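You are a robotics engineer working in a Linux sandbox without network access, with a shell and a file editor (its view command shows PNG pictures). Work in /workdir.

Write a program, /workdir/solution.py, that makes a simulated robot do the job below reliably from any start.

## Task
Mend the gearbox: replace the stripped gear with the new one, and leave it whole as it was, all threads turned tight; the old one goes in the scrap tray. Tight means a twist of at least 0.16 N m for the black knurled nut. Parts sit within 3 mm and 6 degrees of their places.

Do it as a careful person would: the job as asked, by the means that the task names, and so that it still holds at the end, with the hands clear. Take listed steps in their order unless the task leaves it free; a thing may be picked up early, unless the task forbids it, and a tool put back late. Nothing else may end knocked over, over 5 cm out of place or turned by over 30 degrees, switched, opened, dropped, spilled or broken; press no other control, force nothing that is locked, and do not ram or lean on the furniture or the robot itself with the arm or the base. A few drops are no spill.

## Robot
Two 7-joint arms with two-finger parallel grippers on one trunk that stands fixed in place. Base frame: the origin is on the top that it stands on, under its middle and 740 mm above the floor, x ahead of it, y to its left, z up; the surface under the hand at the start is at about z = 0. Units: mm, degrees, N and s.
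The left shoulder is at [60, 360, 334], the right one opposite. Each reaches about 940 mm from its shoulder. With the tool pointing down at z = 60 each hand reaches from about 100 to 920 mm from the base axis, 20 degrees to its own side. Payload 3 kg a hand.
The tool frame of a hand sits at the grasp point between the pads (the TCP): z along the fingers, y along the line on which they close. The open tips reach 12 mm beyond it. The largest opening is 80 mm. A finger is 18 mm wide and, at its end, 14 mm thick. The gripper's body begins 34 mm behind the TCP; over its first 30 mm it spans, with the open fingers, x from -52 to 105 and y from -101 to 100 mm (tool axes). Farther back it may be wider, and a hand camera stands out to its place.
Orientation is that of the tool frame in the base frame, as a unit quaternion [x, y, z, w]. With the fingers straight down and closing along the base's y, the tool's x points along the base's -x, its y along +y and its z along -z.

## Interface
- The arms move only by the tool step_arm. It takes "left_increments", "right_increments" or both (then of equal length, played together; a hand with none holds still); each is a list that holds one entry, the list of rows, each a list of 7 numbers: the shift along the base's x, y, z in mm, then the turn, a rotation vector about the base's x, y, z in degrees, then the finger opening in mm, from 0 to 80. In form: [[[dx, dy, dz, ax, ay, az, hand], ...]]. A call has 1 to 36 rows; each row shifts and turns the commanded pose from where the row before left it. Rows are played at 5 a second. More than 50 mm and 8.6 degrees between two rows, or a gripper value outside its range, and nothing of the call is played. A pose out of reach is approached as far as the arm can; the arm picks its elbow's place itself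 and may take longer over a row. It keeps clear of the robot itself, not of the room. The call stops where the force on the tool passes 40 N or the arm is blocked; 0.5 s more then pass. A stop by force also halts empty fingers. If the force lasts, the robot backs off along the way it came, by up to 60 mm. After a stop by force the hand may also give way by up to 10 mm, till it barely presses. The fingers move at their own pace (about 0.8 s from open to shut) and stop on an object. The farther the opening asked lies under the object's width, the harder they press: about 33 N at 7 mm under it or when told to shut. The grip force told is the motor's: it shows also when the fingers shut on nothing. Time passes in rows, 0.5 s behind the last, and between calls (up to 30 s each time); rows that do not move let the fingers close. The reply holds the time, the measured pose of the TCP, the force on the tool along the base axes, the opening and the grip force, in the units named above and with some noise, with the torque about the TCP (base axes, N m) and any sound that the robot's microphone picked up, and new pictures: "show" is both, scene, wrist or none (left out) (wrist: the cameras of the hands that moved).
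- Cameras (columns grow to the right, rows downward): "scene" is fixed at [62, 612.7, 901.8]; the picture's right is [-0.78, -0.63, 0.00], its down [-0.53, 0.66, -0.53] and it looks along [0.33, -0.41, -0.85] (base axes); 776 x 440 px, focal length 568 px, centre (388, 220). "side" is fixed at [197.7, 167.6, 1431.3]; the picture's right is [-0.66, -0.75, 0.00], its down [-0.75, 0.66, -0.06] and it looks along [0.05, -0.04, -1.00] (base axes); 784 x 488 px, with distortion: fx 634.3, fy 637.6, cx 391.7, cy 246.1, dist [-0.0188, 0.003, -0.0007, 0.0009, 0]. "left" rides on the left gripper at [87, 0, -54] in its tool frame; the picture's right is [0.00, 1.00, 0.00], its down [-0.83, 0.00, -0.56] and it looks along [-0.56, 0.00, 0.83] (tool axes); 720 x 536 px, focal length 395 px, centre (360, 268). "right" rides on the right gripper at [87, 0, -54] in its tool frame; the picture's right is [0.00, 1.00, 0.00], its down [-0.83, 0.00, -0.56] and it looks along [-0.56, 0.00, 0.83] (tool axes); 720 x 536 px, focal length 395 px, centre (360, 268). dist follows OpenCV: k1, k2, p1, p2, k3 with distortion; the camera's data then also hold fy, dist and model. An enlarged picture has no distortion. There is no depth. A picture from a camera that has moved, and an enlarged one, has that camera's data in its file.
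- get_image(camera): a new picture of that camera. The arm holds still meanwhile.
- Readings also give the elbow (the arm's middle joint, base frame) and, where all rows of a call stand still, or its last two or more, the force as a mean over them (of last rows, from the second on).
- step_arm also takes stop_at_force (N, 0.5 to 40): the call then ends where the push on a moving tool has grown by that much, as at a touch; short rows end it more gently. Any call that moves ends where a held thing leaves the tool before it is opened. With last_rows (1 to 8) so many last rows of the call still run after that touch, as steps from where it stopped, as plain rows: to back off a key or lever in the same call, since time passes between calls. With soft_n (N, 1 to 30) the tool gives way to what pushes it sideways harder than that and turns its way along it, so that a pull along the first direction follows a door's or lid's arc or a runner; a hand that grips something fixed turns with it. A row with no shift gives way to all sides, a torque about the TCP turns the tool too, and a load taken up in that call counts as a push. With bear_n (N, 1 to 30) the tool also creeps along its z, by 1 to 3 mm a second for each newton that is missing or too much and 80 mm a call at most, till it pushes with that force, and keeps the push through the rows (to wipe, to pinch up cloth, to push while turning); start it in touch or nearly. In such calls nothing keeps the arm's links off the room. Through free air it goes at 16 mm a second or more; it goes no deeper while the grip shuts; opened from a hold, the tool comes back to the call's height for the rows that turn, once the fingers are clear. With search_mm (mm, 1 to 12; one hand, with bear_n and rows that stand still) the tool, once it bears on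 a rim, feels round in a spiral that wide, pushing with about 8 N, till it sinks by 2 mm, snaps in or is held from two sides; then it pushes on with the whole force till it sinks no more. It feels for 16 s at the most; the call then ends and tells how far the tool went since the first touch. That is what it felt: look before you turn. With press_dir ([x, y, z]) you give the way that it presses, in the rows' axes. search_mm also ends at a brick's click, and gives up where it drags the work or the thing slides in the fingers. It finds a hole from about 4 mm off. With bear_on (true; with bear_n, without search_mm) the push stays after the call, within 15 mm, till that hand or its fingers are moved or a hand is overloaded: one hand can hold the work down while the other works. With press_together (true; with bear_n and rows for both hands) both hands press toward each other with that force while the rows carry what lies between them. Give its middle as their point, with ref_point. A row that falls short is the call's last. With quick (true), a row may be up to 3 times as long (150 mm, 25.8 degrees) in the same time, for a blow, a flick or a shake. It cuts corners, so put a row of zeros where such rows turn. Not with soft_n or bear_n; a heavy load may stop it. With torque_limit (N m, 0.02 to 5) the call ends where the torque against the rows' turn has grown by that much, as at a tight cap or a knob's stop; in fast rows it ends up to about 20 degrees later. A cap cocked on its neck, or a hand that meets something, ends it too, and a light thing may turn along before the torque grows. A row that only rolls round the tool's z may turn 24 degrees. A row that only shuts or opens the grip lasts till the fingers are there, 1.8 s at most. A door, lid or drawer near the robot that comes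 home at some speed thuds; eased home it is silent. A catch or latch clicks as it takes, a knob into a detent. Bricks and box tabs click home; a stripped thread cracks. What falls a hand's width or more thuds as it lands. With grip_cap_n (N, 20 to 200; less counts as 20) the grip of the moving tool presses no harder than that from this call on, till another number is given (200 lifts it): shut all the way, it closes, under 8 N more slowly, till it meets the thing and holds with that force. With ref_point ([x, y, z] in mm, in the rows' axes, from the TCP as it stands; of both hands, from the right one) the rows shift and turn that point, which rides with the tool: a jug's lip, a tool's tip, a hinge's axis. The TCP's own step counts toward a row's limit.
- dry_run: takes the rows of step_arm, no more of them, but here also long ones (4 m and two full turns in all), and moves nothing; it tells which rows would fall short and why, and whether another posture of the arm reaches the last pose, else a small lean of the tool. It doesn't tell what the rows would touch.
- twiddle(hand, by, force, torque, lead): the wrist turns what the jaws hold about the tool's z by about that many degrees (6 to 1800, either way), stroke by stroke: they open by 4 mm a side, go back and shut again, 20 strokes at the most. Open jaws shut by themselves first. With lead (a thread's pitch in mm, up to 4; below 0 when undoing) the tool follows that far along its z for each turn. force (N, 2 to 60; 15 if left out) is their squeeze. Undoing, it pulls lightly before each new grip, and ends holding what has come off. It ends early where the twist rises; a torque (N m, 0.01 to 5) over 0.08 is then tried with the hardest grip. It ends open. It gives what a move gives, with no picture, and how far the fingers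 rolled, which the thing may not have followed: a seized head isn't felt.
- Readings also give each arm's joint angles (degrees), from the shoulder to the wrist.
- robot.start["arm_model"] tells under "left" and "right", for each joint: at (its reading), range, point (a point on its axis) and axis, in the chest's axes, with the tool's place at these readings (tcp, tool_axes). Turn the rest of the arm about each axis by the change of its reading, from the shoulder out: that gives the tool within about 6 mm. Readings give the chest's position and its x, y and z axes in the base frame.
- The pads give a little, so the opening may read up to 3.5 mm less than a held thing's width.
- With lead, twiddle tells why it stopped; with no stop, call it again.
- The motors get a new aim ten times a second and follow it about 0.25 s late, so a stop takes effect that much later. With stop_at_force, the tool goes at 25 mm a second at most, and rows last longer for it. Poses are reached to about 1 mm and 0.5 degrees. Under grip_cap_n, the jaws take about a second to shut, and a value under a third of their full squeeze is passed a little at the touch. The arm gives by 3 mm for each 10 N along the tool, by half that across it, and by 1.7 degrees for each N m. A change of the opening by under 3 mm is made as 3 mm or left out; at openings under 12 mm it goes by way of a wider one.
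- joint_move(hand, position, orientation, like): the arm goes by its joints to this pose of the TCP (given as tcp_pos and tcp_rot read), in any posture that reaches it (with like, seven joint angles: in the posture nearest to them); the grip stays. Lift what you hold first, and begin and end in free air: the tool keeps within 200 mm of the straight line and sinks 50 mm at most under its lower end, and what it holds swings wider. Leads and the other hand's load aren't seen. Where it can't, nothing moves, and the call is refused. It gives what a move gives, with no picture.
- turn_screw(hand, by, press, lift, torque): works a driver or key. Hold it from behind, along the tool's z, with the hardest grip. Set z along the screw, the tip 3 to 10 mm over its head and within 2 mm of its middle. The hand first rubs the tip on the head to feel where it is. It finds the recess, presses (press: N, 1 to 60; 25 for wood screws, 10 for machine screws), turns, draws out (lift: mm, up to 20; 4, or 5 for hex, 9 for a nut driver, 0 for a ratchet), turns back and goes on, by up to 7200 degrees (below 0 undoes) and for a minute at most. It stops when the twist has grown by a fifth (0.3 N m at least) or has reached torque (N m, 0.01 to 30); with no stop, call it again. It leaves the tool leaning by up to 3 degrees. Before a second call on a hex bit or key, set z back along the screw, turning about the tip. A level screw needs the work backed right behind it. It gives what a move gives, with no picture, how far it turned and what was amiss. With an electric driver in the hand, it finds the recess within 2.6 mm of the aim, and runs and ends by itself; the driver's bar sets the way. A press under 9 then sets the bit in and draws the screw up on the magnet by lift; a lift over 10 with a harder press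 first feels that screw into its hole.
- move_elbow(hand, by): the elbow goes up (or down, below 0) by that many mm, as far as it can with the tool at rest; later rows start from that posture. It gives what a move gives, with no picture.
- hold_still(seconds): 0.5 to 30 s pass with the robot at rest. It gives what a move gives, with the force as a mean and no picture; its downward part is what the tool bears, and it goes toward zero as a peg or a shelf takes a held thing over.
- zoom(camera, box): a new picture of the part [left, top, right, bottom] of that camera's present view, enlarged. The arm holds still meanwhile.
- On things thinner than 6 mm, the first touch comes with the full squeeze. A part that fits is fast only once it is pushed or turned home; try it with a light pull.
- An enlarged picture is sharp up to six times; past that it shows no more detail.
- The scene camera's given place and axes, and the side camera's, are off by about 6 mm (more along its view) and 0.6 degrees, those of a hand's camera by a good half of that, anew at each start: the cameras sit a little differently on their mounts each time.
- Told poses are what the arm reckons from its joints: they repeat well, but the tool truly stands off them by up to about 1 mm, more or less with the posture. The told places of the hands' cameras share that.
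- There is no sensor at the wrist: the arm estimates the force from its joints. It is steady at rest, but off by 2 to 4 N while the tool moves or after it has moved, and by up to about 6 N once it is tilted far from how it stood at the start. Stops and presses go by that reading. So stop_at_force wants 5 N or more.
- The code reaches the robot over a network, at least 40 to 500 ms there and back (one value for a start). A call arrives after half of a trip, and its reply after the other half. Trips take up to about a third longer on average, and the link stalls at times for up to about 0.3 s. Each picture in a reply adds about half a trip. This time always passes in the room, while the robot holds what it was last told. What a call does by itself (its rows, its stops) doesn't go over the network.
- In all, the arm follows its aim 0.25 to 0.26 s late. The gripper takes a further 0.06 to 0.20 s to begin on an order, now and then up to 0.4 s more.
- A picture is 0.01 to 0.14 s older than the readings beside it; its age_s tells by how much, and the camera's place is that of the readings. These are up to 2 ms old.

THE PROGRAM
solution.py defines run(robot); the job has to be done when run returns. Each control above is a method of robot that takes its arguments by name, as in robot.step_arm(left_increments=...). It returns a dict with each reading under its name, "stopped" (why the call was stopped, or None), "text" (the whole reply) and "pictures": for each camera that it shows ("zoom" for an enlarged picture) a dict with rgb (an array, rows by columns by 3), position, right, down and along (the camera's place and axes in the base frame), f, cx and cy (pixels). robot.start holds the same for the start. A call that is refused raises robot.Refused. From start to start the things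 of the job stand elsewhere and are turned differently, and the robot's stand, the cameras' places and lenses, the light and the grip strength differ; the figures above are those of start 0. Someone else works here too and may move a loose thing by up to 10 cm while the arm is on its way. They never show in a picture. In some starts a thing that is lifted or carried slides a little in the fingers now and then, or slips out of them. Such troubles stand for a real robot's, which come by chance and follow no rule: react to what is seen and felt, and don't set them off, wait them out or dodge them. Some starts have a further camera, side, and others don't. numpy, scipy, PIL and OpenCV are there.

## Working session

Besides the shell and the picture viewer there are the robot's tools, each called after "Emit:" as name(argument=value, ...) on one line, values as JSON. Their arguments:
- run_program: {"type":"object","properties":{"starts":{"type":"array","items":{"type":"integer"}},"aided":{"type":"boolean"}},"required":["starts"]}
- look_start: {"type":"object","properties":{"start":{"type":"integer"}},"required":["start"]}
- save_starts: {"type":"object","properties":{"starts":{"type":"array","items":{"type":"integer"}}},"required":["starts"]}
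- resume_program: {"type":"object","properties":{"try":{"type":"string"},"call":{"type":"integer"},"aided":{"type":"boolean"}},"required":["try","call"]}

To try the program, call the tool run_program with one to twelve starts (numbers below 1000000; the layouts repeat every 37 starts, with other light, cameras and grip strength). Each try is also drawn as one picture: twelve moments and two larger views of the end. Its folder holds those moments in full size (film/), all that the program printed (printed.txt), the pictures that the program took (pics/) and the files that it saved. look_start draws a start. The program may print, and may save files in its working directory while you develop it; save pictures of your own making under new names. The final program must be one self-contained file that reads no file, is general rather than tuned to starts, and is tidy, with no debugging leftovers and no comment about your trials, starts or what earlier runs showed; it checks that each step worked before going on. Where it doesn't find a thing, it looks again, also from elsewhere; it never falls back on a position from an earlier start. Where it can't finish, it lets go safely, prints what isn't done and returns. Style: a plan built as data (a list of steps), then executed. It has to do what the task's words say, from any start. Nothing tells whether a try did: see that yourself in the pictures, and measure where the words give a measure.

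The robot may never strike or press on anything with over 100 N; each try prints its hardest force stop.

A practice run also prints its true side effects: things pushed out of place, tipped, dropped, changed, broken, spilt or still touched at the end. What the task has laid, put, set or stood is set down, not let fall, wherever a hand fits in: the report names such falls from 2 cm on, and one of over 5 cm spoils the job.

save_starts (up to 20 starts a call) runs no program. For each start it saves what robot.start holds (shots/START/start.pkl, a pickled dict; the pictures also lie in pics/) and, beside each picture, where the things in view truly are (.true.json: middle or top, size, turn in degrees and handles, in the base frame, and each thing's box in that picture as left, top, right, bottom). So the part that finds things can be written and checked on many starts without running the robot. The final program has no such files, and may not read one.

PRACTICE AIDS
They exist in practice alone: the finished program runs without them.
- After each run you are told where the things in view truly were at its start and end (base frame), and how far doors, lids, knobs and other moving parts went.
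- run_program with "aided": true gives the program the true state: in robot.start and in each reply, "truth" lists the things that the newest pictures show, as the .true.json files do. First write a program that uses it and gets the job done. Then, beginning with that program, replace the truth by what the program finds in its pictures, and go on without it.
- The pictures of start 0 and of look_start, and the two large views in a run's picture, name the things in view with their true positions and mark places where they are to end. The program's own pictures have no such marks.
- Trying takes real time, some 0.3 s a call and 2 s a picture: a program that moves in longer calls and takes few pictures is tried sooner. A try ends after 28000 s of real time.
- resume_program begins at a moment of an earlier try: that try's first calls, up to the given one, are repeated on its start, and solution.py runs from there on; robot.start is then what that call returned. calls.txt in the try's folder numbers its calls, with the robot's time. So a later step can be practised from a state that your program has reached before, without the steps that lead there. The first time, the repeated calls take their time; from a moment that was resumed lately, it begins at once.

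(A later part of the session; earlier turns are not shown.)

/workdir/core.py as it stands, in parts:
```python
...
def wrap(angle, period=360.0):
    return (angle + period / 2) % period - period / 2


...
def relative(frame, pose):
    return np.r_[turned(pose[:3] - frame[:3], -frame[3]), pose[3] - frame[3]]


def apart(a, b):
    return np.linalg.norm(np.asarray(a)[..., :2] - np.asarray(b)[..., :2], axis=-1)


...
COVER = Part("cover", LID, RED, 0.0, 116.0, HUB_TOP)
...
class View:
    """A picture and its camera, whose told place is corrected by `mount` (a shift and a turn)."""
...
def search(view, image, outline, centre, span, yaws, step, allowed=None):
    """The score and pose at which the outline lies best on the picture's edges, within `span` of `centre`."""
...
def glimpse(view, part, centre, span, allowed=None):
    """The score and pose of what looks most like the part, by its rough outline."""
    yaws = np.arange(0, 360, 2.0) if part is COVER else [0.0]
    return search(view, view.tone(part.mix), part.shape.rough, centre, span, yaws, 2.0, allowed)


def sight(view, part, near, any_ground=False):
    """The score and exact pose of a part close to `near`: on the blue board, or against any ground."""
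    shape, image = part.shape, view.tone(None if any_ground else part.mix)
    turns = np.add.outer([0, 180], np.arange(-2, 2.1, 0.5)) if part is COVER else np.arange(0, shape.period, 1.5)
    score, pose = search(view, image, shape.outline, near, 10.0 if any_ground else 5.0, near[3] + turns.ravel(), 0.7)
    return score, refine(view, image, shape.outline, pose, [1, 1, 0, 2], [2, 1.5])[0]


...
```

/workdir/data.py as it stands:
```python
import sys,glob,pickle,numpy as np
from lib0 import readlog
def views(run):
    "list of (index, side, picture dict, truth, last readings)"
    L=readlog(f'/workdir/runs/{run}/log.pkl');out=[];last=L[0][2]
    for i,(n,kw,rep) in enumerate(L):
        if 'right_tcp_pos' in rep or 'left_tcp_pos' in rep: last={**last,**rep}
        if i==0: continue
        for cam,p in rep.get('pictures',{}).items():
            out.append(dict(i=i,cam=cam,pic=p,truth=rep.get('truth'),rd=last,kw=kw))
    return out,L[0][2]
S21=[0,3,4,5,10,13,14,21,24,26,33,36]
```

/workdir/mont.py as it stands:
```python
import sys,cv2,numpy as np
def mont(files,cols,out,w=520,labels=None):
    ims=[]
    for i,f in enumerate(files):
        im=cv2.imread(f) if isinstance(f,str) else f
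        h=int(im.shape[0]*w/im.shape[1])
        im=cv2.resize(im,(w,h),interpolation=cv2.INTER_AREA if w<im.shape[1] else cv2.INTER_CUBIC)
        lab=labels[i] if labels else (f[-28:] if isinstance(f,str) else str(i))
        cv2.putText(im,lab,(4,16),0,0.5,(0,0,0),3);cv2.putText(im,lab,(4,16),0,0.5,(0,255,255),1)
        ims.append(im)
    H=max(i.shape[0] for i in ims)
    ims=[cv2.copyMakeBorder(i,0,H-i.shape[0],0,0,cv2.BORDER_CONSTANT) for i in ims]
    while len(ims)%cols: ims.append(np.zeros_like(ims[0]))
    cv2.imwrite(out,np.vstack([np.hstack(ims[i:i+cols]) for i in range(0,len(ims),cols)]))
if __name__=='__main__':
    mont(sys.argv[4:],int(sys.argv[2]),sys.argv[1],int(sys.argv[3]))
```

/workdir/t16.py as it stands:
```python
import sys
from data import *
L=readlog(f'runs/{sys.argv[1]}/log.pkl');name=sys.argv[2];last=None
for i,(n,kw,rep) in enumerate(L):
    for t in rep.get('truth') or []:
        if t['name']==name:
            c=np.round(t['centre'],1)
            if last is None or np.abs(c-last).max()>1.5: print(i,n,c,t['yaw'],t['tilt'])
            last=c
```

```bash
cd /workdir && python3 t16.py 037_start127 "cover" 2>&1 | tail -30; cat t43.py; cat p1_vision.py
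```

```text
from data import *
from core import *
from mont import mont
V,_=views('035_start117');ims=[];lab=[]
for v in V:
    if v['i'] in (467,478,481,483,485):
        w=View(v['pic'],np.zeros(6));p=w.project(np.array([415,-47,26.]) if v['i']!=467 else np.array([418,-141,20.])).astype(int);r=70 if v['i']<480 else 40
        im=cv2.cvtColor(np.uint8(w.rgb),cv2.COLOR_RGB2BGR);im=cv2.copyMakeBorder(im,99,99,99,99,0)[p[1]+99-r:p[1]+99+r,p[0]+99-r:p[0]+99+r]
        ims.append(cv2.resize(im,(400,400),interpolation=cv2.INTER_CUBIC));lab.append(str(v['i']))
mont(ims,5,'v/m.png',380,lab)
print([t for t in V[-1]['truth'] if 'nut' in t['name']])
"""Mends the gearbox: takes it apart, swaps the stripped gear for the new one and puts it together again.

Lengths are in mm and angles in degrees. A pose is x, y, z, yaw in the base frame.
"""
from contextlib import suppress
from dataclasses import dataclass, replace
from functools import lru_cache
from itertools import product

import cv2
import numpy as np
from scipy.optimize import least_squares
from scipy.spatial.transform import Rotation

UP = np.array([0.0, 0.0, 1.0])


# ---------------------------------------------------------------- geometry

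def wrap(angle, period=360.0):
    return (angle + period / 2) % period - period / 2


def turned(points, yaw):
    c, s = np.cos(np.radians(yaw)), np.sin(np.radians(yaw))
    return np.asarray(points, float) @ np.array([[c, s, 0], [-s, c, 0], [0, 0, 1]])


def placed(points, pose):
    return turned(points, pose[3]) + pose[:3]


def compose(frame, pose):
    return np.r_[placed(pose[:3], frame), frame[3] + pose[3]]


def relative(frame, pose):
    return np.r_[turned(pose[:3] - frame[:3], -frame[3]), pose[3] - frame[3]]


def apart(a, b):
    return np.linalg.norm(np.asarray(a)[..., :2] - np.asarray(b)[..., :2], axis=-1)


def raised(point, z):
    return np.array([point[0], point[1], z], float)


@dataclass
class Block:
    """An upright box; `middle` may hold many places at once."""
    middle: np.ndarray
    yaw: float
    half: tuple
    top: float = 0.0

    def gap(self, other):
        """The level distance between two blocks, below 0 where they overlap."""
        c, s = np.abs(turned([1, 0, 0], other.yaw - self.yaw)[:2])
        gaps = []
        for a, b in (self, other), (other, self):
            offset = np.abs(turned(b.middle - a.middle, -a.yaw))
            gaps.append(offset[..., 0] - a.half[0] - c * b.half[0] - s * b.half[1])
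            gaps.append(offset[..., 1] - a.half[1] - s * b.half[0] - c * b.half[1])
        return np.max(gaps, axis=0)


@dataclass
class Outline:
    """Points on a thing's level edges, with the way in which its tone falls off there.

    Where an edge faces the camera, the one that shows lies `drop` lower.
    """
    points: np.ndarray
    normals: np.ndarray
    drop: np.ndarray

    def __add__(self, other):
        return Outline(*(np.concatenate(pair) for pair in zip(vars(self).values(), vars(other).values())))

    def only(self, keep):
        return Outline(self.points[keep], self.normals[keep], self.drop[keep])

    def seen(self, eye, pose):
        points, normals = placed(self.points, pose), turned(self.normals, pose[3])
        facing = np.sum((eye - points) * normals, axis=1) > 0
        return points - np.outer(facing * self.drop, UP), normals


def loop(corners, z, spacing, drop=0.0, hole=False):
    corners = np.vstack([corners, corners[:1]])
    length = np.r_[0, np.cumsum(np.linalg.norm(np.diff(corners, axis=0), axis=1))]
    count = int(round(length[-1] / spacing))
    at = (np.arange(count) + 0.5) * length[-1] / count

    def walk(way):
        return np.stack([np.interp(way % length[-1], length, corners[:, k]) for k in (0, 1)], -1)

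    ahead = walk(at + 0.1) - walk(at - 0.1)
    ahead /= np.linalg.norm(ahead, axis=1, keepdims=True) * (-1 if hole else 1)
    return Outline(np.c_[walk(at), np.full(count, float(z))], np.c_[ahead[:, 1], -ahead[:, 0], np.zeros(count)],
                   np.full(count, float(drop)))


def on_circle(angles, radius):
    return np.c_[radius * np.cos(np.radians(angles)), radius * np.sin(np.radians(angles))]


def ring(radius, z, spacing=0.7, x=0.0, **options):
    return loop(on_circle(np.arange(0, 360, 3), radius) + [x, 0], z, spacing, **options)


def rectangle(half, z, spacing, rounding=0.1, **options):
    signs = [(1, 1), (-1, 1), (-1, -1), (1, -1)]
    arcs = [on_circle(90 * k + np.arange(0, 91, 10), rounding) + (np.array(half) - rounding) * sign
            for k, sign in enumerate(signs)]
    return loop(np.vstack(arcs), z, spacing, **options)


def toothed(count, flank, z, phase=0.0, **options):
    """`flank` lists one side of a tooth from tip to root as (share of the pitch, radius)."""
    tooth = [(-share, radius) for share, radius in flank[::-1]] + list(flank)
    angles, radii = np.array([((k + share) * 360 / count, r) for k in range(count) for share, r in tooth]).T
    return loop(on_circle(angles + phase, radii), z, 0.7, **options)


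# ---------------------------------------------------------------- the kit

BOARD_HALF, BOARD_TOP = (370.0, 140.0), 12.0
PLATE_HALF, PLATE_TOP = (100.0, 55.0), 73.0
TRAY_HALF, TRAY_FLOOR, TRAY_TOP = (55.0, 55.0), 16.0, 37.0
COVER_HALF, WORKS_HALF = (97.0, 23.0), (90.0, 24.0)
SHAFT_TOP, STUD_TOP, HUB_TOP, GEARBOX_TOP = 120.3, 133.0, 134.0, 140.0
THREAD_PITCH, THREAD_LENGTH = 1.0, 6.3
ON_TEETH, WIDEST = 8.5, 80.0
MAST = Block(np.zeros(3), 0.0, (65, 65), GEARBOX_TOP)
# What may stand round the board, as gap and top: a leaflet that leans behind it, cloths and walls beside it.
BEHIND_BOARD = [(20.0, 50.0), (45.0, 80.0), (60.0, 115.0), (77.0, 180.0)]
BESIDE_BOARD = [(15.0, 50.0), (110.0, 250.0)]

RED, REDDISH, NOT_BLUE = (1.0, 0.0, 0.0), (1.0, -1.0, 0.0), (0.7, 0.0, -1.0)
GREENISH, YELLOWISH, TAN = (-0.3, 1.3, -1.0), (0.7, 0.5, -1.0), (0.5, 1.0, -0.5)

MAT = rectangle(np.subtract(BOARD_HALF, 4.5), BOARD_TOP, 4.0)
PLATE = rectangle(PLATE_HALF, PLATE_TOP, 2.0, drop=1.5)
TRAY = rectangle(TRAY_HALF, TRAY_TOP, 2.0, rounding=8.0)
WHEEL = toothed(30, [(0.12, 24.0), (0.25, 22.5), (0.36, 20.6)], 8, phase=6.0)
PINION = toothed(10, [(0.10, 9.0), (0.22, 7.5), (0.30, 5.6)], 18) + ring(2.7, 18, hole=True)
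HUB = ring(8.0, 30) + ring(2.7, 30, hole=True)
KNURL = toothed(12, [(0.08, 13.5), (0.3, 12.75), (0.49, 12.5)], 16, phase=4.0, drop=12.0)
COVER_HOLES = [(-83.0, 3.5), (-45.0, 3.1), (-15.0, 3.1), (15.0, 3.1), (45.0, 8.6), (83.0, 3.5)]
COVER_FACE = sum((ring(radius, 8, x=x, hole=True) for x, radius in COVER_HOLES), rectangle(COVER_HALF, 8, 2.0, 8.0))


@dataclass(frozen=True)
class Hold:
    """How the fingers take a thing: the TCP's height over its foot, its width there, their opening before,
    the step between their yaws, and how far its middle lies ahead of them, or aside till they draw it in."""
    height: float
    width: float
    opening: float
    yaw_step: float = 8.0
    ahead: float = 0.0
    aside: float = 0.0

    @property
    def span(self):
        return self.opening + 2 * abs(self.aside)

    def and_aside(self):
        return [replace(self, aside=side * (WIDEST - 4 - self.opening) / 2) for side in (0, -1, 1)]


@dataclass(frozen=True, eq=False)
class Shape:
    """`tiers` lists half sizes and tops from the foot up. `hold` is the one to fit a part with;
    the makeshifts serve to fetch it from an awkward place."""
    outline: Outline
    rough: Outline
    tiers: list
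    period: float
    hold: Hold
    makeshifts: list
    hold_phase: float = 0.0
    play: float = 4.8

    @property
    def half(self):
        return self.tiers[0][0]

    @property
    def height(self):
        return self.tiers[-1][1]


STEP_GEAR = Shape(WHEEL + PINION, ring(22.5, 8, 2.0), [((24.0, 24.0), 8.0), ((9.0, 9.0), 18.0)], 36.0,
                  Hold(13.0, 47.0, 62.0, 12.0), [Hold(21.5, 17.0, 28.0), *Hold(23.5, 17.0, 28.0).and_aside()])
OUTPUT_GEAR = Shape(WHEEL + HUB, ring(22.5, 8, 2.0), [((24.0, 24.0), 8.0), ((8.0, 8.0), 30.0)], 12.0,
                    Hold(27.0, 15.5, 34.0, 12.0), [Hold(24.0, 15.5, 28.0), *Hold(31.0, 15.5, 28.0).and_aside()])
GEARS = STEP_GEAR, OUTPUT_GEAR
LID = Shape(COVER_FACE, COVER_FACE, [(COVER_HALF, 8.0)], 360.0, Hold(12.8, 45.5, 62.0, 180.0),
            [Hold(12.8, 45.5, 56.0, 180.0, ahead) for ahead in (0, 30, -30, 55, -55, 80, -80)])
NUT = Shape(KNURL + ring(3.3, 16), ring(13.0, 16, 2.0, drop=12.0), [((13.5, 13.5), 16.0)], 30.0,
            Hold(16.0, 26.0, 40.0, 30.0), [Hold(19.5, 26.0, 36.0), *Hold(14.5, 26.0, 36.0).and_aside()],
            hold_phase=19.0, play=1.3)


@dataclass(frozen=True, eq=False)
class Part:
    """A part, its foot's place along and up the gearbox, and the top of the pin that it goes on."""
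    name: str
    shape: Shape
    mix: tuple
    seat_x: float
    seat_z: float
    pin_top: float


OLD_GEAR = Part("stripped gear", STEP_GEAR, TAN, -15.0, 85.0, SHAFT_TOP)
NEW_GEAR = Part("new gear", STEP_GEAR, RED, -15.0, 85.0, SHAFT_TOP)
GREEN_GEAR = Part("green gear", STEP_GEAR, GREENISH, 15.0, 94.0, SHAFT_TOP)
YELLOW_GEAR = Part("yellow gear", OUTPUT_GEAR, YELLOWISH, 45.0, 104.0, SHAFT_TOP)
COVER = Part("cover", LID, RED, 0.0, 116.0, HUB_TOP)
MOTOR_NUT = Part("nut at the motor's end", NUT, NOT_BLUE, -83.0, 124.0, STUD_TOP)
OUTPUT_NUT = Part("nut at the output end", NUT, NOT_BLUE, 83.0, 124.0, STUD_TOP)


# ---------------------------------------------------------------- seeing

class View:
    """A picture and its camera, whose told place is corrected by `mount` (a shift and a turn)."""

    def __init__(self, picture, mount):
        self.rgb = np.asarray(picture["rgb"], np.float32)
        self.focal = float(picture["f"])
        self.middle = np.array([picture["cx"], picture["cy"]], float) - 0.5
        axes = np.array([picture["right"], picture["down"], picture["along"]], float)
        self.told = np.array(picture["position"], float), Rotation.from_matrix(axes).as_matrix()
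        self.remount(mount)

    def remount(self, mount):
        eye, axes = self.told
        self.eye = eye + mount[:3] @ axes
        self.axes = Rotation.from_rotvec(mount[3:], degrees=True).as_matrix().T @ axes

    def project(self, points):
        q = (points - self.eye) @ self.axes.T
        return self.focal * q[..., :2] / np.maximum(q[..., 2:], 1.0) + self.middle

    def shows(self, pixels, margin=2):
        height, width = self.rgb.shape[:2]
        return np.all((pixels >= margin) & (pixels <= [width - 1 - margin, height - 1 - margin]), axis=-1)

    def tone(self, mix=None):
        """Red, green and blue, or one mix of them, on a scale that shade changes little."""
        soft = cv2.GaussianBlur(self.rgb, (0, 0), 0.7)
        return np.arcsinh((soft if mix is None else soft @ np.float32(mix)) / 40.0)

    def blueness(self):
        soft = np.log(cv2.GaussianBlur(self.rgb, (0, 0), 1.0) + 10.0)
        return 2.5 * (soft[..., 2] - soft[..., 0])

    @staticmethod
    def sample(image, pixels):
        pixels = np.float32(pixels)
        return cv2.remap(image, pixels[..., 0], pixels[..., 1], cv2.INTER_LINEAR, borderMode=cv2.BORDER_REPLICATE)


def level_grid(centre, cells, step):
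    xs, ys = (np.arange(-n, n + 1) * step for n in cells)
    return np.stack([*np.meshgrid(xs, ys), np.zeros((len(ys), len(xs)))], -1) + centre


def doubled(vectors):
    """Directions at twice their angle, so that opposite ones agree."""
    x, y = vectors[..., 0], vectors[..., 1]
    return np.stack([x * x - y * y, 2 * x * y], -1)


def edge_field(view, image, grid):
    """The edges that the picture shows on a level plane; those of a colour picture have no sign."""
    pixels = view.project(grid)
    flat = cv2.GaussianBlur(view.sample(image, pixels), (0, 0), 0.8)
    fall, soft = -np.stack(np.gradient(flat, axis=(1, 0)), -1), 0.05
    if image.ndim == 3:
        fall, soft = doubled(fall).sum(axis=2), 0.001
    return np.float32(fall * view.shows(pixels)[..., None] / (np.linalg.norm(fall, axis=-1, keepdims=True) + soft))


def search(view, image, outline, centre, span, yaws, step, allowed=None):
    """The score and pose at which the outline lies best on the picture's edges, within `span` of `centre`."""
    half = int(np.ceil(np.hypot(*outline.points[:, :2].T).max() / step)) + 1
    cells = np.ceil(np.broadcast_to(span, 2) / step).astype(int)
    places = level_grid(centre[:3], cells, step)
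    barred = 0.0 if allowed is None else 2.0 * ~allowed(places)
    fields, best = {}, (-np.inf, None)
    for yaw in yaws:
        points, normals = outline.seen(view.eye, np.r_[centre[:3], yaw])
        spots = np.rint((points - centre[:3])[:, :2] / step).astype(int) + half
        marks = (doubled(normals) if image.ndim == 3 else normals[:, :2]) / len(points)
        score = -barred
        for z in np.unique(points[:, 2]):
            if z not in fields:
                fields[z] = edge_field(view, image, level_grid(raised(centre, z), cells + half, step))
            on = points[:, 2] == z
            stamp = np.zeros((2 * half + 1, 2 * half + 1, 2), np.float32)
            np.add.at(stamp, (spots[on, 1], spots[on, 0]), marks[on])
            score = score + cv2.matchTemplate(fields[z], stamp, cv2.TM_CCORR)
        peak = np.unravel_index(np.argmax(score), score.shape)
        if score[peak] > best[0]:
            best = float(score[peak]), np.r_[places[peak], yaw]
    return best


def match_edges(view, image, points, normals, reach):
    """For each point the steepest fall of the tone within `reach` pixels across its edge."""
    pixels = view.project(points)
    tangent = view.project(points + 0.1 * np.cross(UP, normals)) - pixels
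    across = tangent[:, ::-1] * [1, -1] / (np.linalg.norm(tangent, axis=1, keepdims=True) + 1e-9)
    across *= np.sign(np.sum(across * (view.project(points + 0.1 * normals) - pixels), axis=1))[:, None]
    offsets = np.arange(-reach - 1, reach + 1.01, 0.5)
    profile = view.sample(image, pixels[:, None] + offsets[None, :, None] * across[:, None])
    fall, offsets = profile[:, :-2] - profile[:, 2:], offsets[1:-1]
    if image.ndim == 3:
        fall = np.linalg.norm(fall, axis=2)
    peak = np.argmax(fall, axis=1)
    inner = np.clip(peak, 1, len(offsets) - 2)
    a, b, c = (fall[np.arange(len(peak)), inner + k] for k in (-1, 0, 1))
    shift = offsets[inner] + 0.25 * np.clip((c - a) / np.maximum(2 * b - a - c, 1e-6), -1, 1)
    return pixels + shift[:, None] * across, across, (peak == inner) & (b > 0.03) & view.shows(pixels, reach + 1)


def fit_edges(edges_at, start, doubt, reaches):
    """Refines `start` till edges_at(values), a list of (view, image, points, normals), suits the pictures.

    `doubt` tells how far each value may be off. Returns the values and which points lie on an edge.
    """
    start, doubt = np.array(start, float), np.array(doubt, float)
    change = np.zeros(len(start))
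    for reach in reaches:
        found = [match_edges(*edges, reach) for edges in edges_at(start + change * doubt)]
        good = np.concatenate([matched for _, _, matched in found])

        def misses(trial):
            pairs = zip(edges_at(start + trial * doubt), found)
            return np.concatenate([np.sum((view.project(points) - pixels) * across, axis=1)
                                   for (view, _, points, _), (pixels, across, _) in pairs])

        def cost(trial):
            miss = misses(trial)[good] / (0.25 * reach)
            return np.r_[0.25 * reach * np.sign(miss) * np.sqrt(np.log1p(miss ** 2)), trial]

        change = least_squares(cost, change, max_nfev=15).x
    return start + change * doubt, good & (np.abs(misses(change)) < 1.0)


def refine(view, image, outline, pose, doubt, reaches):
    return fit_edges(lambda trial: [(view, image, *outline.seen(view.eye, trial))], pose, doubt, reaches)


def open_rim(view, gearbox):
    """The part of the plate's rim that the cover and the gears can't hide."""
    points = placed(PLATE.points, gearbox)
    crossing = points + (view.eye - points) * (SHAFT_TOP - PLATE_TOP) / (view.eye[2] - PLATE_TOP)
    offset = np.abs(turned(crossing - gearbox[:3], -gearbox[3]))
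    return PLATE.only((offset[:, 0] > COVER_HALF[0] + 7) | (offset[:, 1] > COVER_HALF[1] + 8))


def sight_gearbox(view, near, span, swing, heights=(0.0,)):
    """The gearbox's pose within `span` and `swing` of `near`, or None. With several heights it is a rough one."""
    image = view.tone(RED)
    yaws = near[3] + np.arange(-swing, swing + 0.1, 1.0)
    _, pose = max((search(view, image, PLATE, raised(near, z), span, yaws, 1.5) for z in heights),
                  key=lambda result: result[0])
    rim = open_rim(view, pose)
    if not len(rim.points):
        return None
    rough, ends = len(heights) > 1, np.abs(rim.normals[:, 0]) > 0.5
    pose, matched = refine(view, image, rim, pose, [3, 3, 3 * rough, 2], [5, 3, 2])
    least_on_ends, least_on_sides = (10, 45) if rough else (20, 50)
    return pose if np.sum(matched & ends) >= least_on_ends and np.sum(matched & ~ends) >= least_on_sides else None


def fit_mount(views, poses, with_hub):
    """The camera's mount and the gearbox's pose that explain several views of it."""
    corners = PLATE.points[::20]
    pixels = [view.project(placed(corners, pose)) for view, pose in zip(views, poses)]
    doubt = np.array([6, 6, 9, 1, 1, 1, 20, 20, 0, 5.0])
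    start = np.r_[np.zeros(6), poses[0][:2], 0.0, poses[0][3]]

    def corner_misses(trial):
        values = start + trial * doubt
        for view in views:
            view.remount(values[:6])
        misses = [view.project(placed(corners, values[6:])) - at for view, at in zip(views, pixels)]
        return np.r_[np.ravel(misses), trial]

    start = start + least_squares(corner_misses, np.zeros(10), loss="soft_l1").x * doubt
    rims = [open_rim(view, start[6:]) for view in views]
    images = [(view.tone(RED), view.tone(YELLOWISH)) for view in views]

    def edges_at(values):
        edges = []
        for view, rim, (red, yellow) in zip(views, rims, images):
            view.remount(values[:6])
            edges.append((view, red, *rim.seen(view.eye, values[6:])))
            if with_hub:
                edges.append((view, yellow, *HUB.seen(view.eye, seat_of(YELLOW_GEAR, values[6:]))))
        return edges

    values, matched = fit_edges(edges_at, start, doubt, [5, 3, 2, 2])
    return values[:6], values[6:], np.mean(matched)


def seat_of(part, gearbox, rise=0.0):
    return compose(gearbox, np.array([part.seat_x, 0.0, part.seat_z + rise, 0.0]))


def glimpse(view, part, centre, span, allowed=None):
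    """The score and pose of what looks most like the part, by its rough outline."""
    yaws = np.arange(0, 360, 2.0) if part is COVER else [0.0]
    return search(view, view.tone(part.mix), part.shape.rough, centre, span, yaws, 2.0, allowed)


def sight(view, part, near, any_ground=False):
    """The score and exact pose of a part close to `near`: on the blue board, or against any ground."""
    shape, image = part.shape, view.tone(None if any_ground else part.mix)
    turns = np.add.outer([0, 180], np.arange(-2, 2.1, 0.5)) if part is COVER else np.arange(0, shape.period, 1.5)
    score, pose = search(view, image, shape.outline, near, 10.0 if any_ground else 5.0, near[3] + turns.ravel(), 0.7)
    return score, refine(view, image, shape.outline, pose, [1, 1, 0, 2], [2, 1.5])[0]
```

View /workdir/runs/037_start127/film.png

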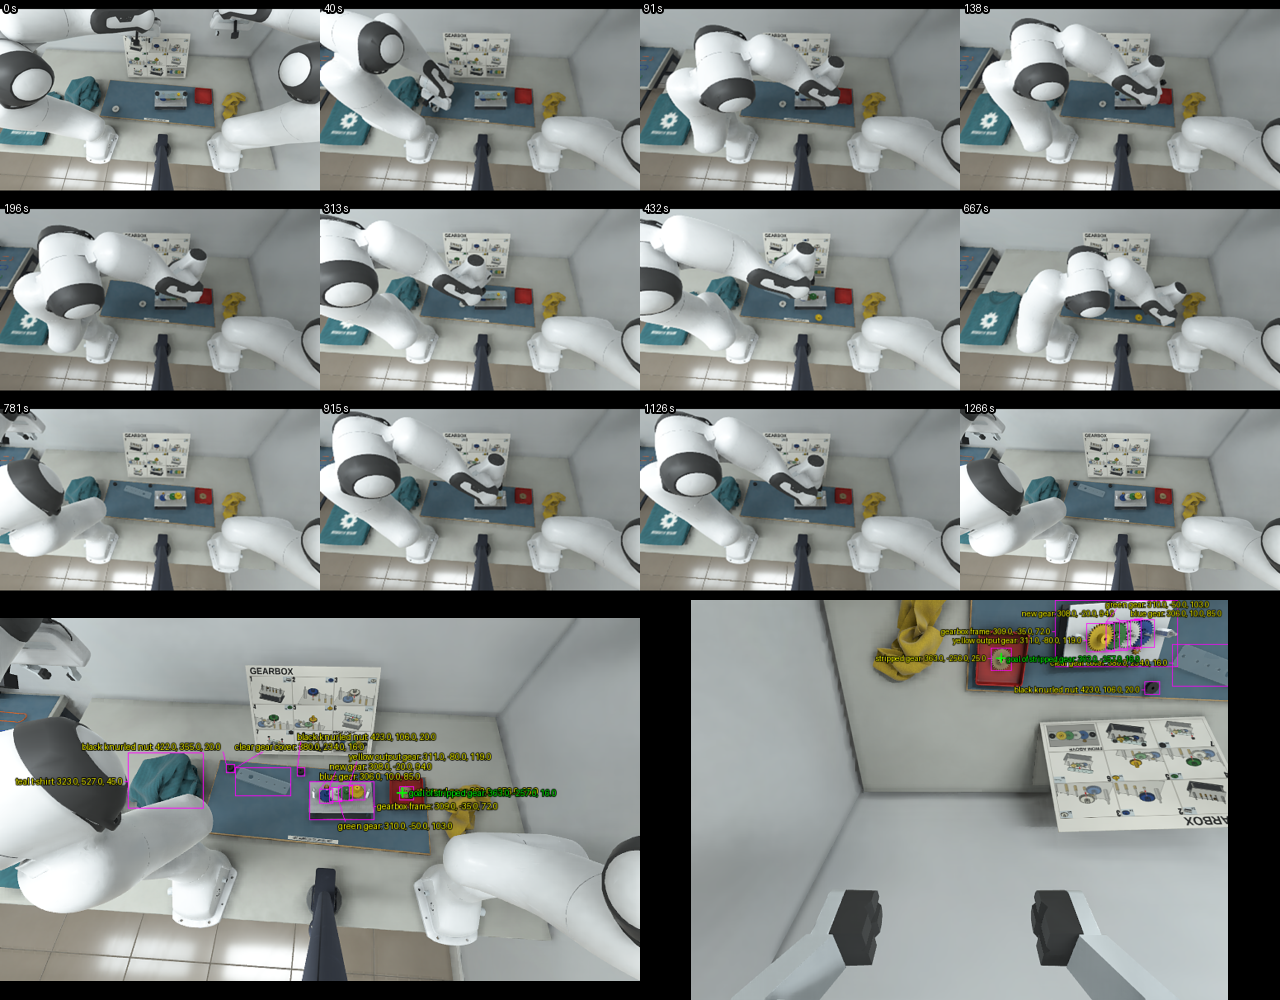

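```bash
cd /workdir && cat t16.py; cat data.py; python3 t16.py 037_start127 "clear gear cover" 2>&1 | tail -50; grep -n "cover" runs/037_start127/trace.txt | grep -E "sight|glimpse|TROUBLE|Trouble|set_down" | cut -c1-170
```

```text
import sys
from data import *
L=readlog(f'runs/{sys.argv[1]}/log.pkl');name=sys.argv[2];last=None
for i,(n,kw,rep) in enumerate(L):
    for t in rep.get('truth') or []:
        if t['name']==name:
            c=np.round(t['centre'],1)
            if last is None or np.abs(c-last).max()>1.5: print(i,n,c,t['yaw'],t['tilt'])
            last=c
import sys,glob,pickle,numpy as np
from lib0 import readlog
def views(run):
    "list of (index, side, picture dict, truth, last readings)"
    L=readlog(f'/workdir/runs/{run}/log.pkl');out=[];last=L[0][2]
    for i,(n,kw,rep) in enumerate(L):
        if 'right_tcp_pos' in rep or 'left_tcp_pos' in rep: last={**last,**rep}
        if i==0: continue
        for cam,p in rep.get('pictures',{}).items():
            out.append(dict(i=i,cam=cam,pic=p,truth=rep.get('truth'),rd=last,kw=kw))
    return out,L[0][2]
S21=[0,3,4,5,10,13,14,21,24,26,33,36]
617 step_arm [307.  -5. 145.] 93.0 0
618 step_arm [307.  -6. 137.] 93.0 0
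619 step_arm [306.  -5. 141.] 93.0 0
621 step_arm [307.  -5. 137.] 93.0 0
622 step_arm [306.  -4. 142.] 93.0 0
623 step_arm [306.  -6. 141.] 93.0 0
624 step_arm [307.  -7. 137.] 93.0 0
625 step_arm [306.  -6. 141.] 93.0 0
627 step_arm [307.  -6. 137.] 93.0 0
628 step_arm [307.  -5. 141.] 93.0 0
630 step_arm [306.  -7. 137.] 93.0 0
631 step_arm [306.  -5. 141.] 93.0 0
633 step_arm [307.  -7. 137.] 93.0 0
634 step_arm [307.  -6. 141.] 93.0 0
635 step_arm [305.  -6. 141.] 93.0 0
636 step_arm [306.  -6. 137.] 93.0 0
637 step_arm [305.  -5. 142.] 93.0 0
638 step_arm [306.  -8. 141.] 93.0 0
639 step_arm [307.  -8. 137.] 93.0 0
640 step_arm [307.  -8. 141.] 93.0 0
642 step_arm [308.  -8. 137.] 93.0 0
643 step_arm [308.  -7. 141.] 93.0 0
645 step_arm [309.  -7. 137.] 93.0 0
646 step_arm [308.  -6. 141.] 93.0 0
648 step_arm [309.  -6. 137.] 93.0 0
649 step_arm [309.  -5. 141.] 93.0 0
650 step_arm [307.  -4. 141.] 93.0 0
651 step_arm [308.  -4. 137.] 93.0 0
652 step_arm [307.  -4. 141.] 93.0 0
654 step_arm [306.  -3. 137.] 93.0 1
655 step_arm [306.  -3. 141.] 93.0 0
657 step_arm [305.  -5. 137.] 93.0 0
658 step_arm [305.  -4. 141.] 93.0 0
660 step_arm [304.  -6. 137.] 93.0 0
661 step_arm [304.  -5. 141.] 93.0 0
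662 step_arm [303.  -7. 142.] 93.0 0
663 step_arm [304.  -8. 137.] 93.0 0
664 step_arm [304.  -7. 141.] 93.0 0
666 step_arm [305.  -8. 137.] 93.0 0
667 step_arm [305.  -8. 177.] 93.0 0
668 step_arm [304.  41. 208.] 93.0 0
670 step_arm [380. 233. 178.] 74.0 0
671 step_arm [380. 233.  26.] 74.0 0
672 step_arm [378. 233.  17.] 74.0 0
674 step_arm [378. 233.  16.] 74.0 0
685 step_arm [377. 233. 175.] 73.0 2
686 step_arm [305.  38. 205.] 93.0 2
688 step_arm [380. 234. 175.] 73.0 2
689 step_arm [380. 234.  23.] 73.0 2
690 step_arm [379. 234.  16.] 73.0 0
261: 181  374.2     sight cover [307.4 -34.9 115.8 273.2] True -> (0.46, [307.9 -34.  115.8 273.4])
600: 394  788.0    glimpse cover [370.7 188.3  12. ] 14 -> (0.30, [370.7 190.3  12.  254. ])
601: 394  788.0    sight cover [370.7 190.3  12.  254. ] -> (0.29, [370.1 190.   12.  254.4])
602: 394  788.0    glimpse cover [370.7 188.3  12.  254. ] 130 -> (0.30, [370.7 190.3  12.  254. ])
603: 394  788.0    sight cover [370.7 190.3  12.  254. ] -> (0.29, [370.1 190.   12.  254.4])
608: 398  797.7     glimpse cover [310.  38.  12.] (200.00, 410.00) -> (0.34, [380. 218.  12.  74.])
610: 400  800.7     glimpse cover [310.  38.  12.] (200.00, 410.00) -> (0.36, [378. 218.  12.  74.])
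612: 402  804.1     glimpse cover [310.  38.  12.] (200.00, 410.00) -> (0.37, [380. 218.  12.  74.])
619: 406  813.2    glimpse cover [380. 218.  12.] 14 -> (0.40, [378. 218.  12.  74.])
620: 406  813.2    sight cover [378. 218.  12.  74.] -> (0.37, [378.5 217.   12.   73.8])
629: 411  825.0    sight cover [378.4 217.9  11.9  73.8] True -> (0.48, [377.6 217.   11.9  74.1])
650: 424  854.2      glimpse cover [278.5 149.2  12. ] 14 -> (0.41, [278.5 149.2  12.   50. ])
651: 424  854.2      sight cover [278.5 149.2  12.   50. ] -> (0.39, [277.8 148.7  12.   50.2])
680: 441  892.1      glimpse cover [337.8 182.3  12. ] 14 -> (0.42, [337.8 184.3  12.   44. ])
681: 441  892.1      sight cover [337.8 184.3  12.   44. ] -> (0.39, [337.2 183.2  12.   43.2])
690: 446  903.7      sight cover [337.7 183.7  12.   43.2] True -> (0.43, [337.3 184.1  12.   43.2])
696: 449  910.1   sight cover [304.5  10.5 201.  -86.8] True -> (0.36, [305.1   9.9 201.   93.2])
749: 501  983.0   TROUBLE in fit : the cover doesn't go on
759: 504  985.4   sight cover [305.2   9.9 202.5 -86.9] True -> (0.36, [305.8   8.6 202.5  93.1])
812: 556 1056.6   TROUBLE in fit : the cover doesn't go on
822: 559 1059.0   sight cover [305.8  10.1 202.5 -86.9] True -> (0.37, [306.3   9.2 202.5  93. ])
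875: 611 1132.2   TROUBLE in fit : the cover doesn't go on
885: 614 1134.6   sight cover [304.1  10.5 201.7 -86.9] True -> (0.36, [305.    9.6 201.7  93.3])
938: 666 1207.0   TROUBLE in fit : the cover doesn't go on
948: 669 1209.4   sight cover [304.7  11.  202.5 -86.8] True -> (0.36, [305.8   8.9 202.5  93.5])
959: 675 1226.3   TROUBLE in fit : the cover slid in the fingers
970: 679 1229.9      glimpse cover [370.  204.3  12. ] 14 -> (0.40, [370.  204.3  12.  254. ])
971: 679 1229.9      sight cover [370.  204.3  12.  254. ] -> (0.36, [369.7 204.4  12.  253.4])
980: 684 1241.1      sight cover [368.4 204.4  11.8 253.4] True -> (0.43, [369.  204.5  11.8 253.4])
986: 687 1245.5   sight cover [304.9   8.3 202.2 272.9] True -> (0.31, [305.5   6.8 202.2 452.9])
997: 693 1262.2   TROUBLE in fit : the cover slid in the fingers
```

```bash
cd /workdir && python3 t16.py 037_start127 "clear gear cover" 2>&1 | awk '$1<456' | head -60; sed -n 255,285p runs/037_start127/trace.txt | cut -c1-170
```

```text
0 start [308. -36. 120.] -87.0 0
182 step_arm [308. -35. 142.] -87.0 0
183 step_arm [308. -34. 176.] -87.0 0
184 step_arm [370. 188. 176.] -106.0 0
185 step_arm [370. 188.  25.] -106.0 0
186 step_arm [371. 188.  16.] -106.0 0
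412 step_arm [370. 189. 173.] -106.0 4
413 step_arm [259. 126. 174.] -130.0 3
414 step_arm [260. 126.  22.] -130.0 3
415 step_arm [259. 126.  16.] -130.0 0
429 step_arm [258. 126. 172.] -130.0 0
430 step_arm [316. 161. 172.] -137.0 0
431 step_arm [316. 162.  23.] -137.0 4
432 step_arm [316. 162.  16.] -137.0 0
447 step_arm [316. 163. 177.] -137.0 0
448 step_arm [304.  40. 205.] 93.0 0
450 step_arm [307.  -5. 205.] 93.0 0
451 step_arm [306.  -6. 147.] 93.0 0
452 step_arm [306.  -6. 144.] 93.0 0
453 step_arm [307.  -6. 137.] 93.0 0
454 step_arm [306.  -5. 142.] 93.0 0
 176  366.0    look_at_gearbox  -> ..
 176  366.0    close_on cover [308.  -34.7 116.  273.2] <left y-87 p0 h12.8/0>
 177  367.4     . l step [  2.9 -44.   -0.3  -0.1] p [308.0, -34.7, 185.2] F [-0.8, 1.0, -0.6] Mz 0.09 op 61.6   
 178  369.9     . l step [ -0.   -0.  -41.2   0. ] 11.0 p [309.1, -34.7, 143.7] F [-0.3, -0.3, 0.4] Mz 0.01 op 61.6   
 179  372.3     . l step [ -1.1  -0.  -14.9  -0.1] 8.0 p [308.3, -34.9, 128.8] F [-0.6, -0.4, -0.8] Mz -0.05 op 61.6   
 180  374.2     . l step [0. 0. 0. 0.] p [308.3, -34.9, 128.8] F [-0.6, -0.4, -0.9] Mz -0.06 op 45.4   
 181  374.2     sight cover [307.4 -34.9 115.8 273.2] True -> (0.46, [307.9 -34.  115.8 273.4])
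 181  374.2    draw_off cover
 182  377.0     . l step [ 0.   0.  22.2  0. ] 9.0 p [308.2, -34.8, 150.8] F [-0.5, -1.4, -3.2] Mz -0.17 op 45.4   
 182  377.0    draw_off  -> True
 183  378.2    . l step [ 0.   0.  34.2  0. ] p [307.8, -34.7, 185.1] F [-0.1, -0.9, -2.1] Mz -0.11 op 45.4   
 183  378.2   free_spot left
 183  378.2   free_spot  -> ([370.  188.5  12. ], 253.50)
 183  378.2   set_down [370.  188.5  12. ] 253.50
 184  380.8    . l step [ 62.1 223.   -0.1 -19.3] p [370.2, 187.8, 185.1] F [-0.1, -1.4, -2.0] Mz -0.08 op 45.4   
 185  387.8    . l step [  -0.3    0.5 -151.3    0. ] 11.0 p [370.2, 188.0, 33.7] F [-1.0, -1.3, -1.3] Mz 0.0 op 45.4   
 186  390.8    . l step [ -0.3   0.3 -17.9   0. ] 7.0 p [370.6, 187.8, 24.8] F [-0.4, -0.7, -1.3] Mz -0.03 op 45.4  ose now lies on the row's line, as far along as the to
 187  391.8    . l step [0.  0.  1.2 0. ] p [370.6, 188.1, 25.8] F [-0.8, -0.6, -2.4] Mz -0.04 op 45.4   
 187  391.8    release 
 188  392.9     . l step [0. 0. 0. 0.] p [370.7, 188.1, 25.8] F [-0.8, -0.7, -1.6] Mz -0.06 op 53.4   
 189  394.9    . l step [  0.    0.  159.2   0. ] p [369.9, 188.6, 185.0] F [0.4, -0.1, -1.2] Mz -0.11 op 53.4   
 189  394.9  put_aside yellow gear
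 189  394.9   take yellow gear
 189  394.9    look_at_gearbox 
 190  395.9     . l step [ 0.  0. 30.  0.] p [370.8, 188.0, 214.7] F [0.0, -1.3, -1.3] Mz -0.12 op 53.4   
 191  397.6     . l join  p [305.3, 9.8, 215.1] F [0.4, -0.1, -1.1] Mz -0.11 op 53.4 [ 52 -10   3 149   1  41 -32]  
 192  398.7     . l step [  0.1   0.4 -30.1  -0.1] p [305.6, 10.4, 185.4] F [-0.8, 0.8, 0.7] Mz -0.01 op 53.4   
 193  398.7     sight_gearbox [308.  -34.7   0.  273.2] 8 3 -> [308.1 -35.1   0.  273.2]
 193  398.7    look_at_gearbox  -> ..
 193  398.7    close_on yellow gear [310.6 -80.1 104.  273.2] <left y-87 p0 h27/0>
 194  400.4     . l step [  5.9 -90.2  -0.2  -0. ] p [311.7, -79.1, 184.3] F [-1.3, 0.5, -1.1] Mz -0.04 op 34.4   
```

```bash
cd /workdir && grep -h "sight cover" runs/03[2-7]_start*/trace.txt | grep -v True | sed 's/.*-> (\([0-9.]*\),.*/\1/' | sort -n | tr '\n' ' '; echo; grep -n "mount" runs/037_start127/trace.txt | cut -c1-260
cat > t50.py <<'E'
import re,time,glob
from data import *
from core import *
def mounts(run):
    out={};side=None
    for l in open(f'runs/{run}/trace.txt'):
        m=re.search(r'\. ([lr]) (step|join)',l)
        if m: side={'l':'left','r':'right'}[m[1]]
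        if 'fit_mount' in l:
            out[side]=np.array(re.search(r'-> \(\[([^\]]*)\]',l)[1].split(),float)
    return out
for run in sys.argv[1:]:
    M=mounts(run)
    idx=sorted({int(l.split()[0]) for l in open(f'runs/{run}/trace.txt') if 'sight cover' in l and 'True' not in l})
    V,_=views(run)
    for v in V:
        if v['i'] in idx and v['truth']:
            t=[t for t in v['truth'] if 'cover' in t['name']]
            if not t: continue
            w=View(v['pic'],M.get(v['cam'],np.zeros(6)));c=np.r_[t[0]['centre'][:2],12.,t[0]['yaw']]
            t0=time.time();s,p=glimpse(w,COVER,c+[20,-15,0,0],130);dt=time.time()-t0
            s2,p2=sight(w,COVER,p)
            sa,pa=glimpse(w,COVER,c,130,lambda pl:apart(pl,c)>18)
            print(run,v['i'],f'{s:.2f} {s2:.2f} err',np.round(relative(c,p2)[:2],1),round(wrap(p2[3]-c[3]),1),f'alias {sa:.2f}',np.round(relative(c,pa)[:2]),round(wrap(pa[3]-c[3])),f'{dt:.1f}s')
E
python3 t50.py 037_start127 $(cd runs; ls -d 035_start* 037_start12[4-689] 037_start13*)
```

```text
0.29 0.29 0.31 0.36 0.37 0.39 0.39 0.43 0.49 0.53 0.57 0.61 0.64 0.65 0.66 0.66 0.67 0.67 0.67 0.67 0.67 0.67 0.67 0.68 0.68 0.68 0.68 0.68 0.68 0.69 0.69 0.70 0.70 0.71 0.71 0.72 
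28:  16   27.8      fit_mount ([305.6 -40.9   1.8 273.4], [303.  -32.6   2.1 273.2], [313.1 -38.    1.9 273.4], [306.5 -40.7   3.1 273.3], [305.2 -40.    3.  273.3], [305.8 -40.6   2.4 273.3]) True -> ([ 2.3 -4.1 -1.   0.3  0.1  0.4], [308.  -35.3   0.  273. ]
384: 263  532.5     fit_mount ([309.4 -35.   -1.2 273.2], [309.  -35.9  -1.3 273.2], [308.8 -33.9  -1.4 273.2], [309.3 -35.1  -1.1 273.1], [309.6 -35.   -1.4 273.2]) False -> ([ 0.7 -1.3 -1.1 -0.1  0.1 -0.3], [307.9 -35.    0.  273.5], 0.98)
037_start127 394 0.29 0.29 err [-1.7 -1.3] 0.4 alias 0.26 [125.   0.] 2 0.5s
037_start127 406 0.64 0.62 err [ 0.2 -1.1] -0.2 alias 0.39 [-31.  -1.] -180 0.5s
037_start127 424 0.67 0.68 err [ 0.5 -0.3] 0.2 alias 0.40 [-31.  -0.] -180 0.5s
037_start127 441 0.66 0.64 err [ 0.3 -1.1] 0.2 alias 0.42 [-31.  -1.] -179 0.5s
037_start127 679 0.65 0.63 err [ 0.3 -0.4] -0.6 alias 0.40 [-31.  -1.] -180 0.5s
035_start112 341 0.70 0.71 err [0.4 0.9] -0.0 alias 0.39 [-29.   0.] -179 0.5s
035_start113 302 0.68 0.68 err [ 0.2 -0.2] 0.2 alias 0.40 [-32.  -1.] -179 0.5s
035_start114 284 0.67 0.68 err [ 0.7 -1. ] 0.4 alias 0.41 [-29.  -1.] -180 0.5s
035_start115 312 0.68 0.69 err [0.7 0.6] -0.0 alias 0.37 [-30.   1.] -180 0.5s
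035_start116 335 0.70 0.69 err [-0.5 -0.6] 0.2 alias 0.37 [-30.  -1.] -180 0.5s
035_start117 336 0.71 0.72 err [ 0.8 -0.4] -0.4 alias 0.41 [-30.   0.] -180 0.5s
035_start118 309 0.70 0.69 err [ 0.5 -1.2] 0.2 alias 0.39 [-31.  -1.] -180 0.5s
035_start119 300 0.67 0.66 err [ 0.7 -0.1] 0.4 alias 0.38 [-30.   0.] -180 0.5s
035_start120 336 0.67 0.65 err [-1.4 -0.2] -0.1 alias 0.39 [-33.  -1.] -180 0.5s
035_start121 312 0.66 0.67 err [-0.3 -0.4] 0.1 alias 0.36 [-32.  -1.] -180 0.5s
035_start122 369 0.68 0.67 err [0.1 0.5] -0.0 alias 0.37 [-30.   1.] -180 0.5s
035_start123 306 0.70 0.67 err [-0.7  0.8] 0.0 alias 0.37 [-32.   1.] -180 0.5s
037_start124 404 0.30 0.31 err [-0.3 -0.4] 0.6 alias 0.24 [-61.  -0.] -180 0.5s
037_start124 419 0.71 0.68 err [-0.7 -0.3] 0.1 alias 0.40 [-32.  -1.] -180 0.5s
037_start125 469 0.62 0.61 err [ 0.5 -0.4] 0.1 alias 0.37 [37.  0.] -179 0.5s
037_start125 486 0.71 0.70 err [-0.4 -1.1] 0.2 alias 0.39 [-31.  -2.] -180 0.5s
037_start126 410 0.50 0.49 err [1.  1.2] -0.1 alias 0.39 [-30.   1.] 179 0.5s
037_start126 427 0.69 0.66 err [ 0.5 -0.2] 0.3 alias 0.41 [-30.   0.] -180 0.5s
037_start126 442 0.71 0.69 err [1.1 0.5] 0.1 alias 0.40 [-30.   1.] 179 0.5s
037_start128 435 0.72 0.71 err [-0.7  0.7] -0.3 alias 0.41 [-31.   0.] -180 0.5s
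037_start128 451 0.69 0.69 err [-0.4  0.8] 0.3 alias 0.41 [-30.   0.] -180 0.5s
037_start128 464 0.67 0.68 err [-0.8  1. ] -0.4 alias 0.38 [-33.   1.] 179 0.5s
037_start128 480 0.69 0.67 err [-1.   0.7] -0.2 alias 0.38 [-33.   1.] -180 0.5s
037_start129 395 0.67 0.67 err [ 0.2 -0.3] -0.4 alias 0.41 [-30.   1.] 179 0.6s
037_start129 412 0.71 0.67 err [-0.7 -0.5] -0.1 alias 0.41 [-31.  -1.] -180 0.6s
037_start130 417 0.42 0.43 err [-1.5 -0.2] -0.3 alias 0.29 [86.  0.] -180 0.6s
037_start130 434 0.65 0.64 err [-0.2  0.5] -0.0 alias 0.36 [-32.   0.] 179 0.5s
037_start131 440 0.57 0.57 err [-1.5  0.9] -0.3 alias 0.34 [-31.   0.] 179 0.5s
037_start131 458 0.62 0.53 err [ 0.2 -0.3] -0.6 alias 0.38 [-30.  -0.] -180 0.5s
037_start131 475 0.61 0.67 err [-0.   1.2] 0.2 alias 0.36 [-30.   1.] -179 0.5s
```

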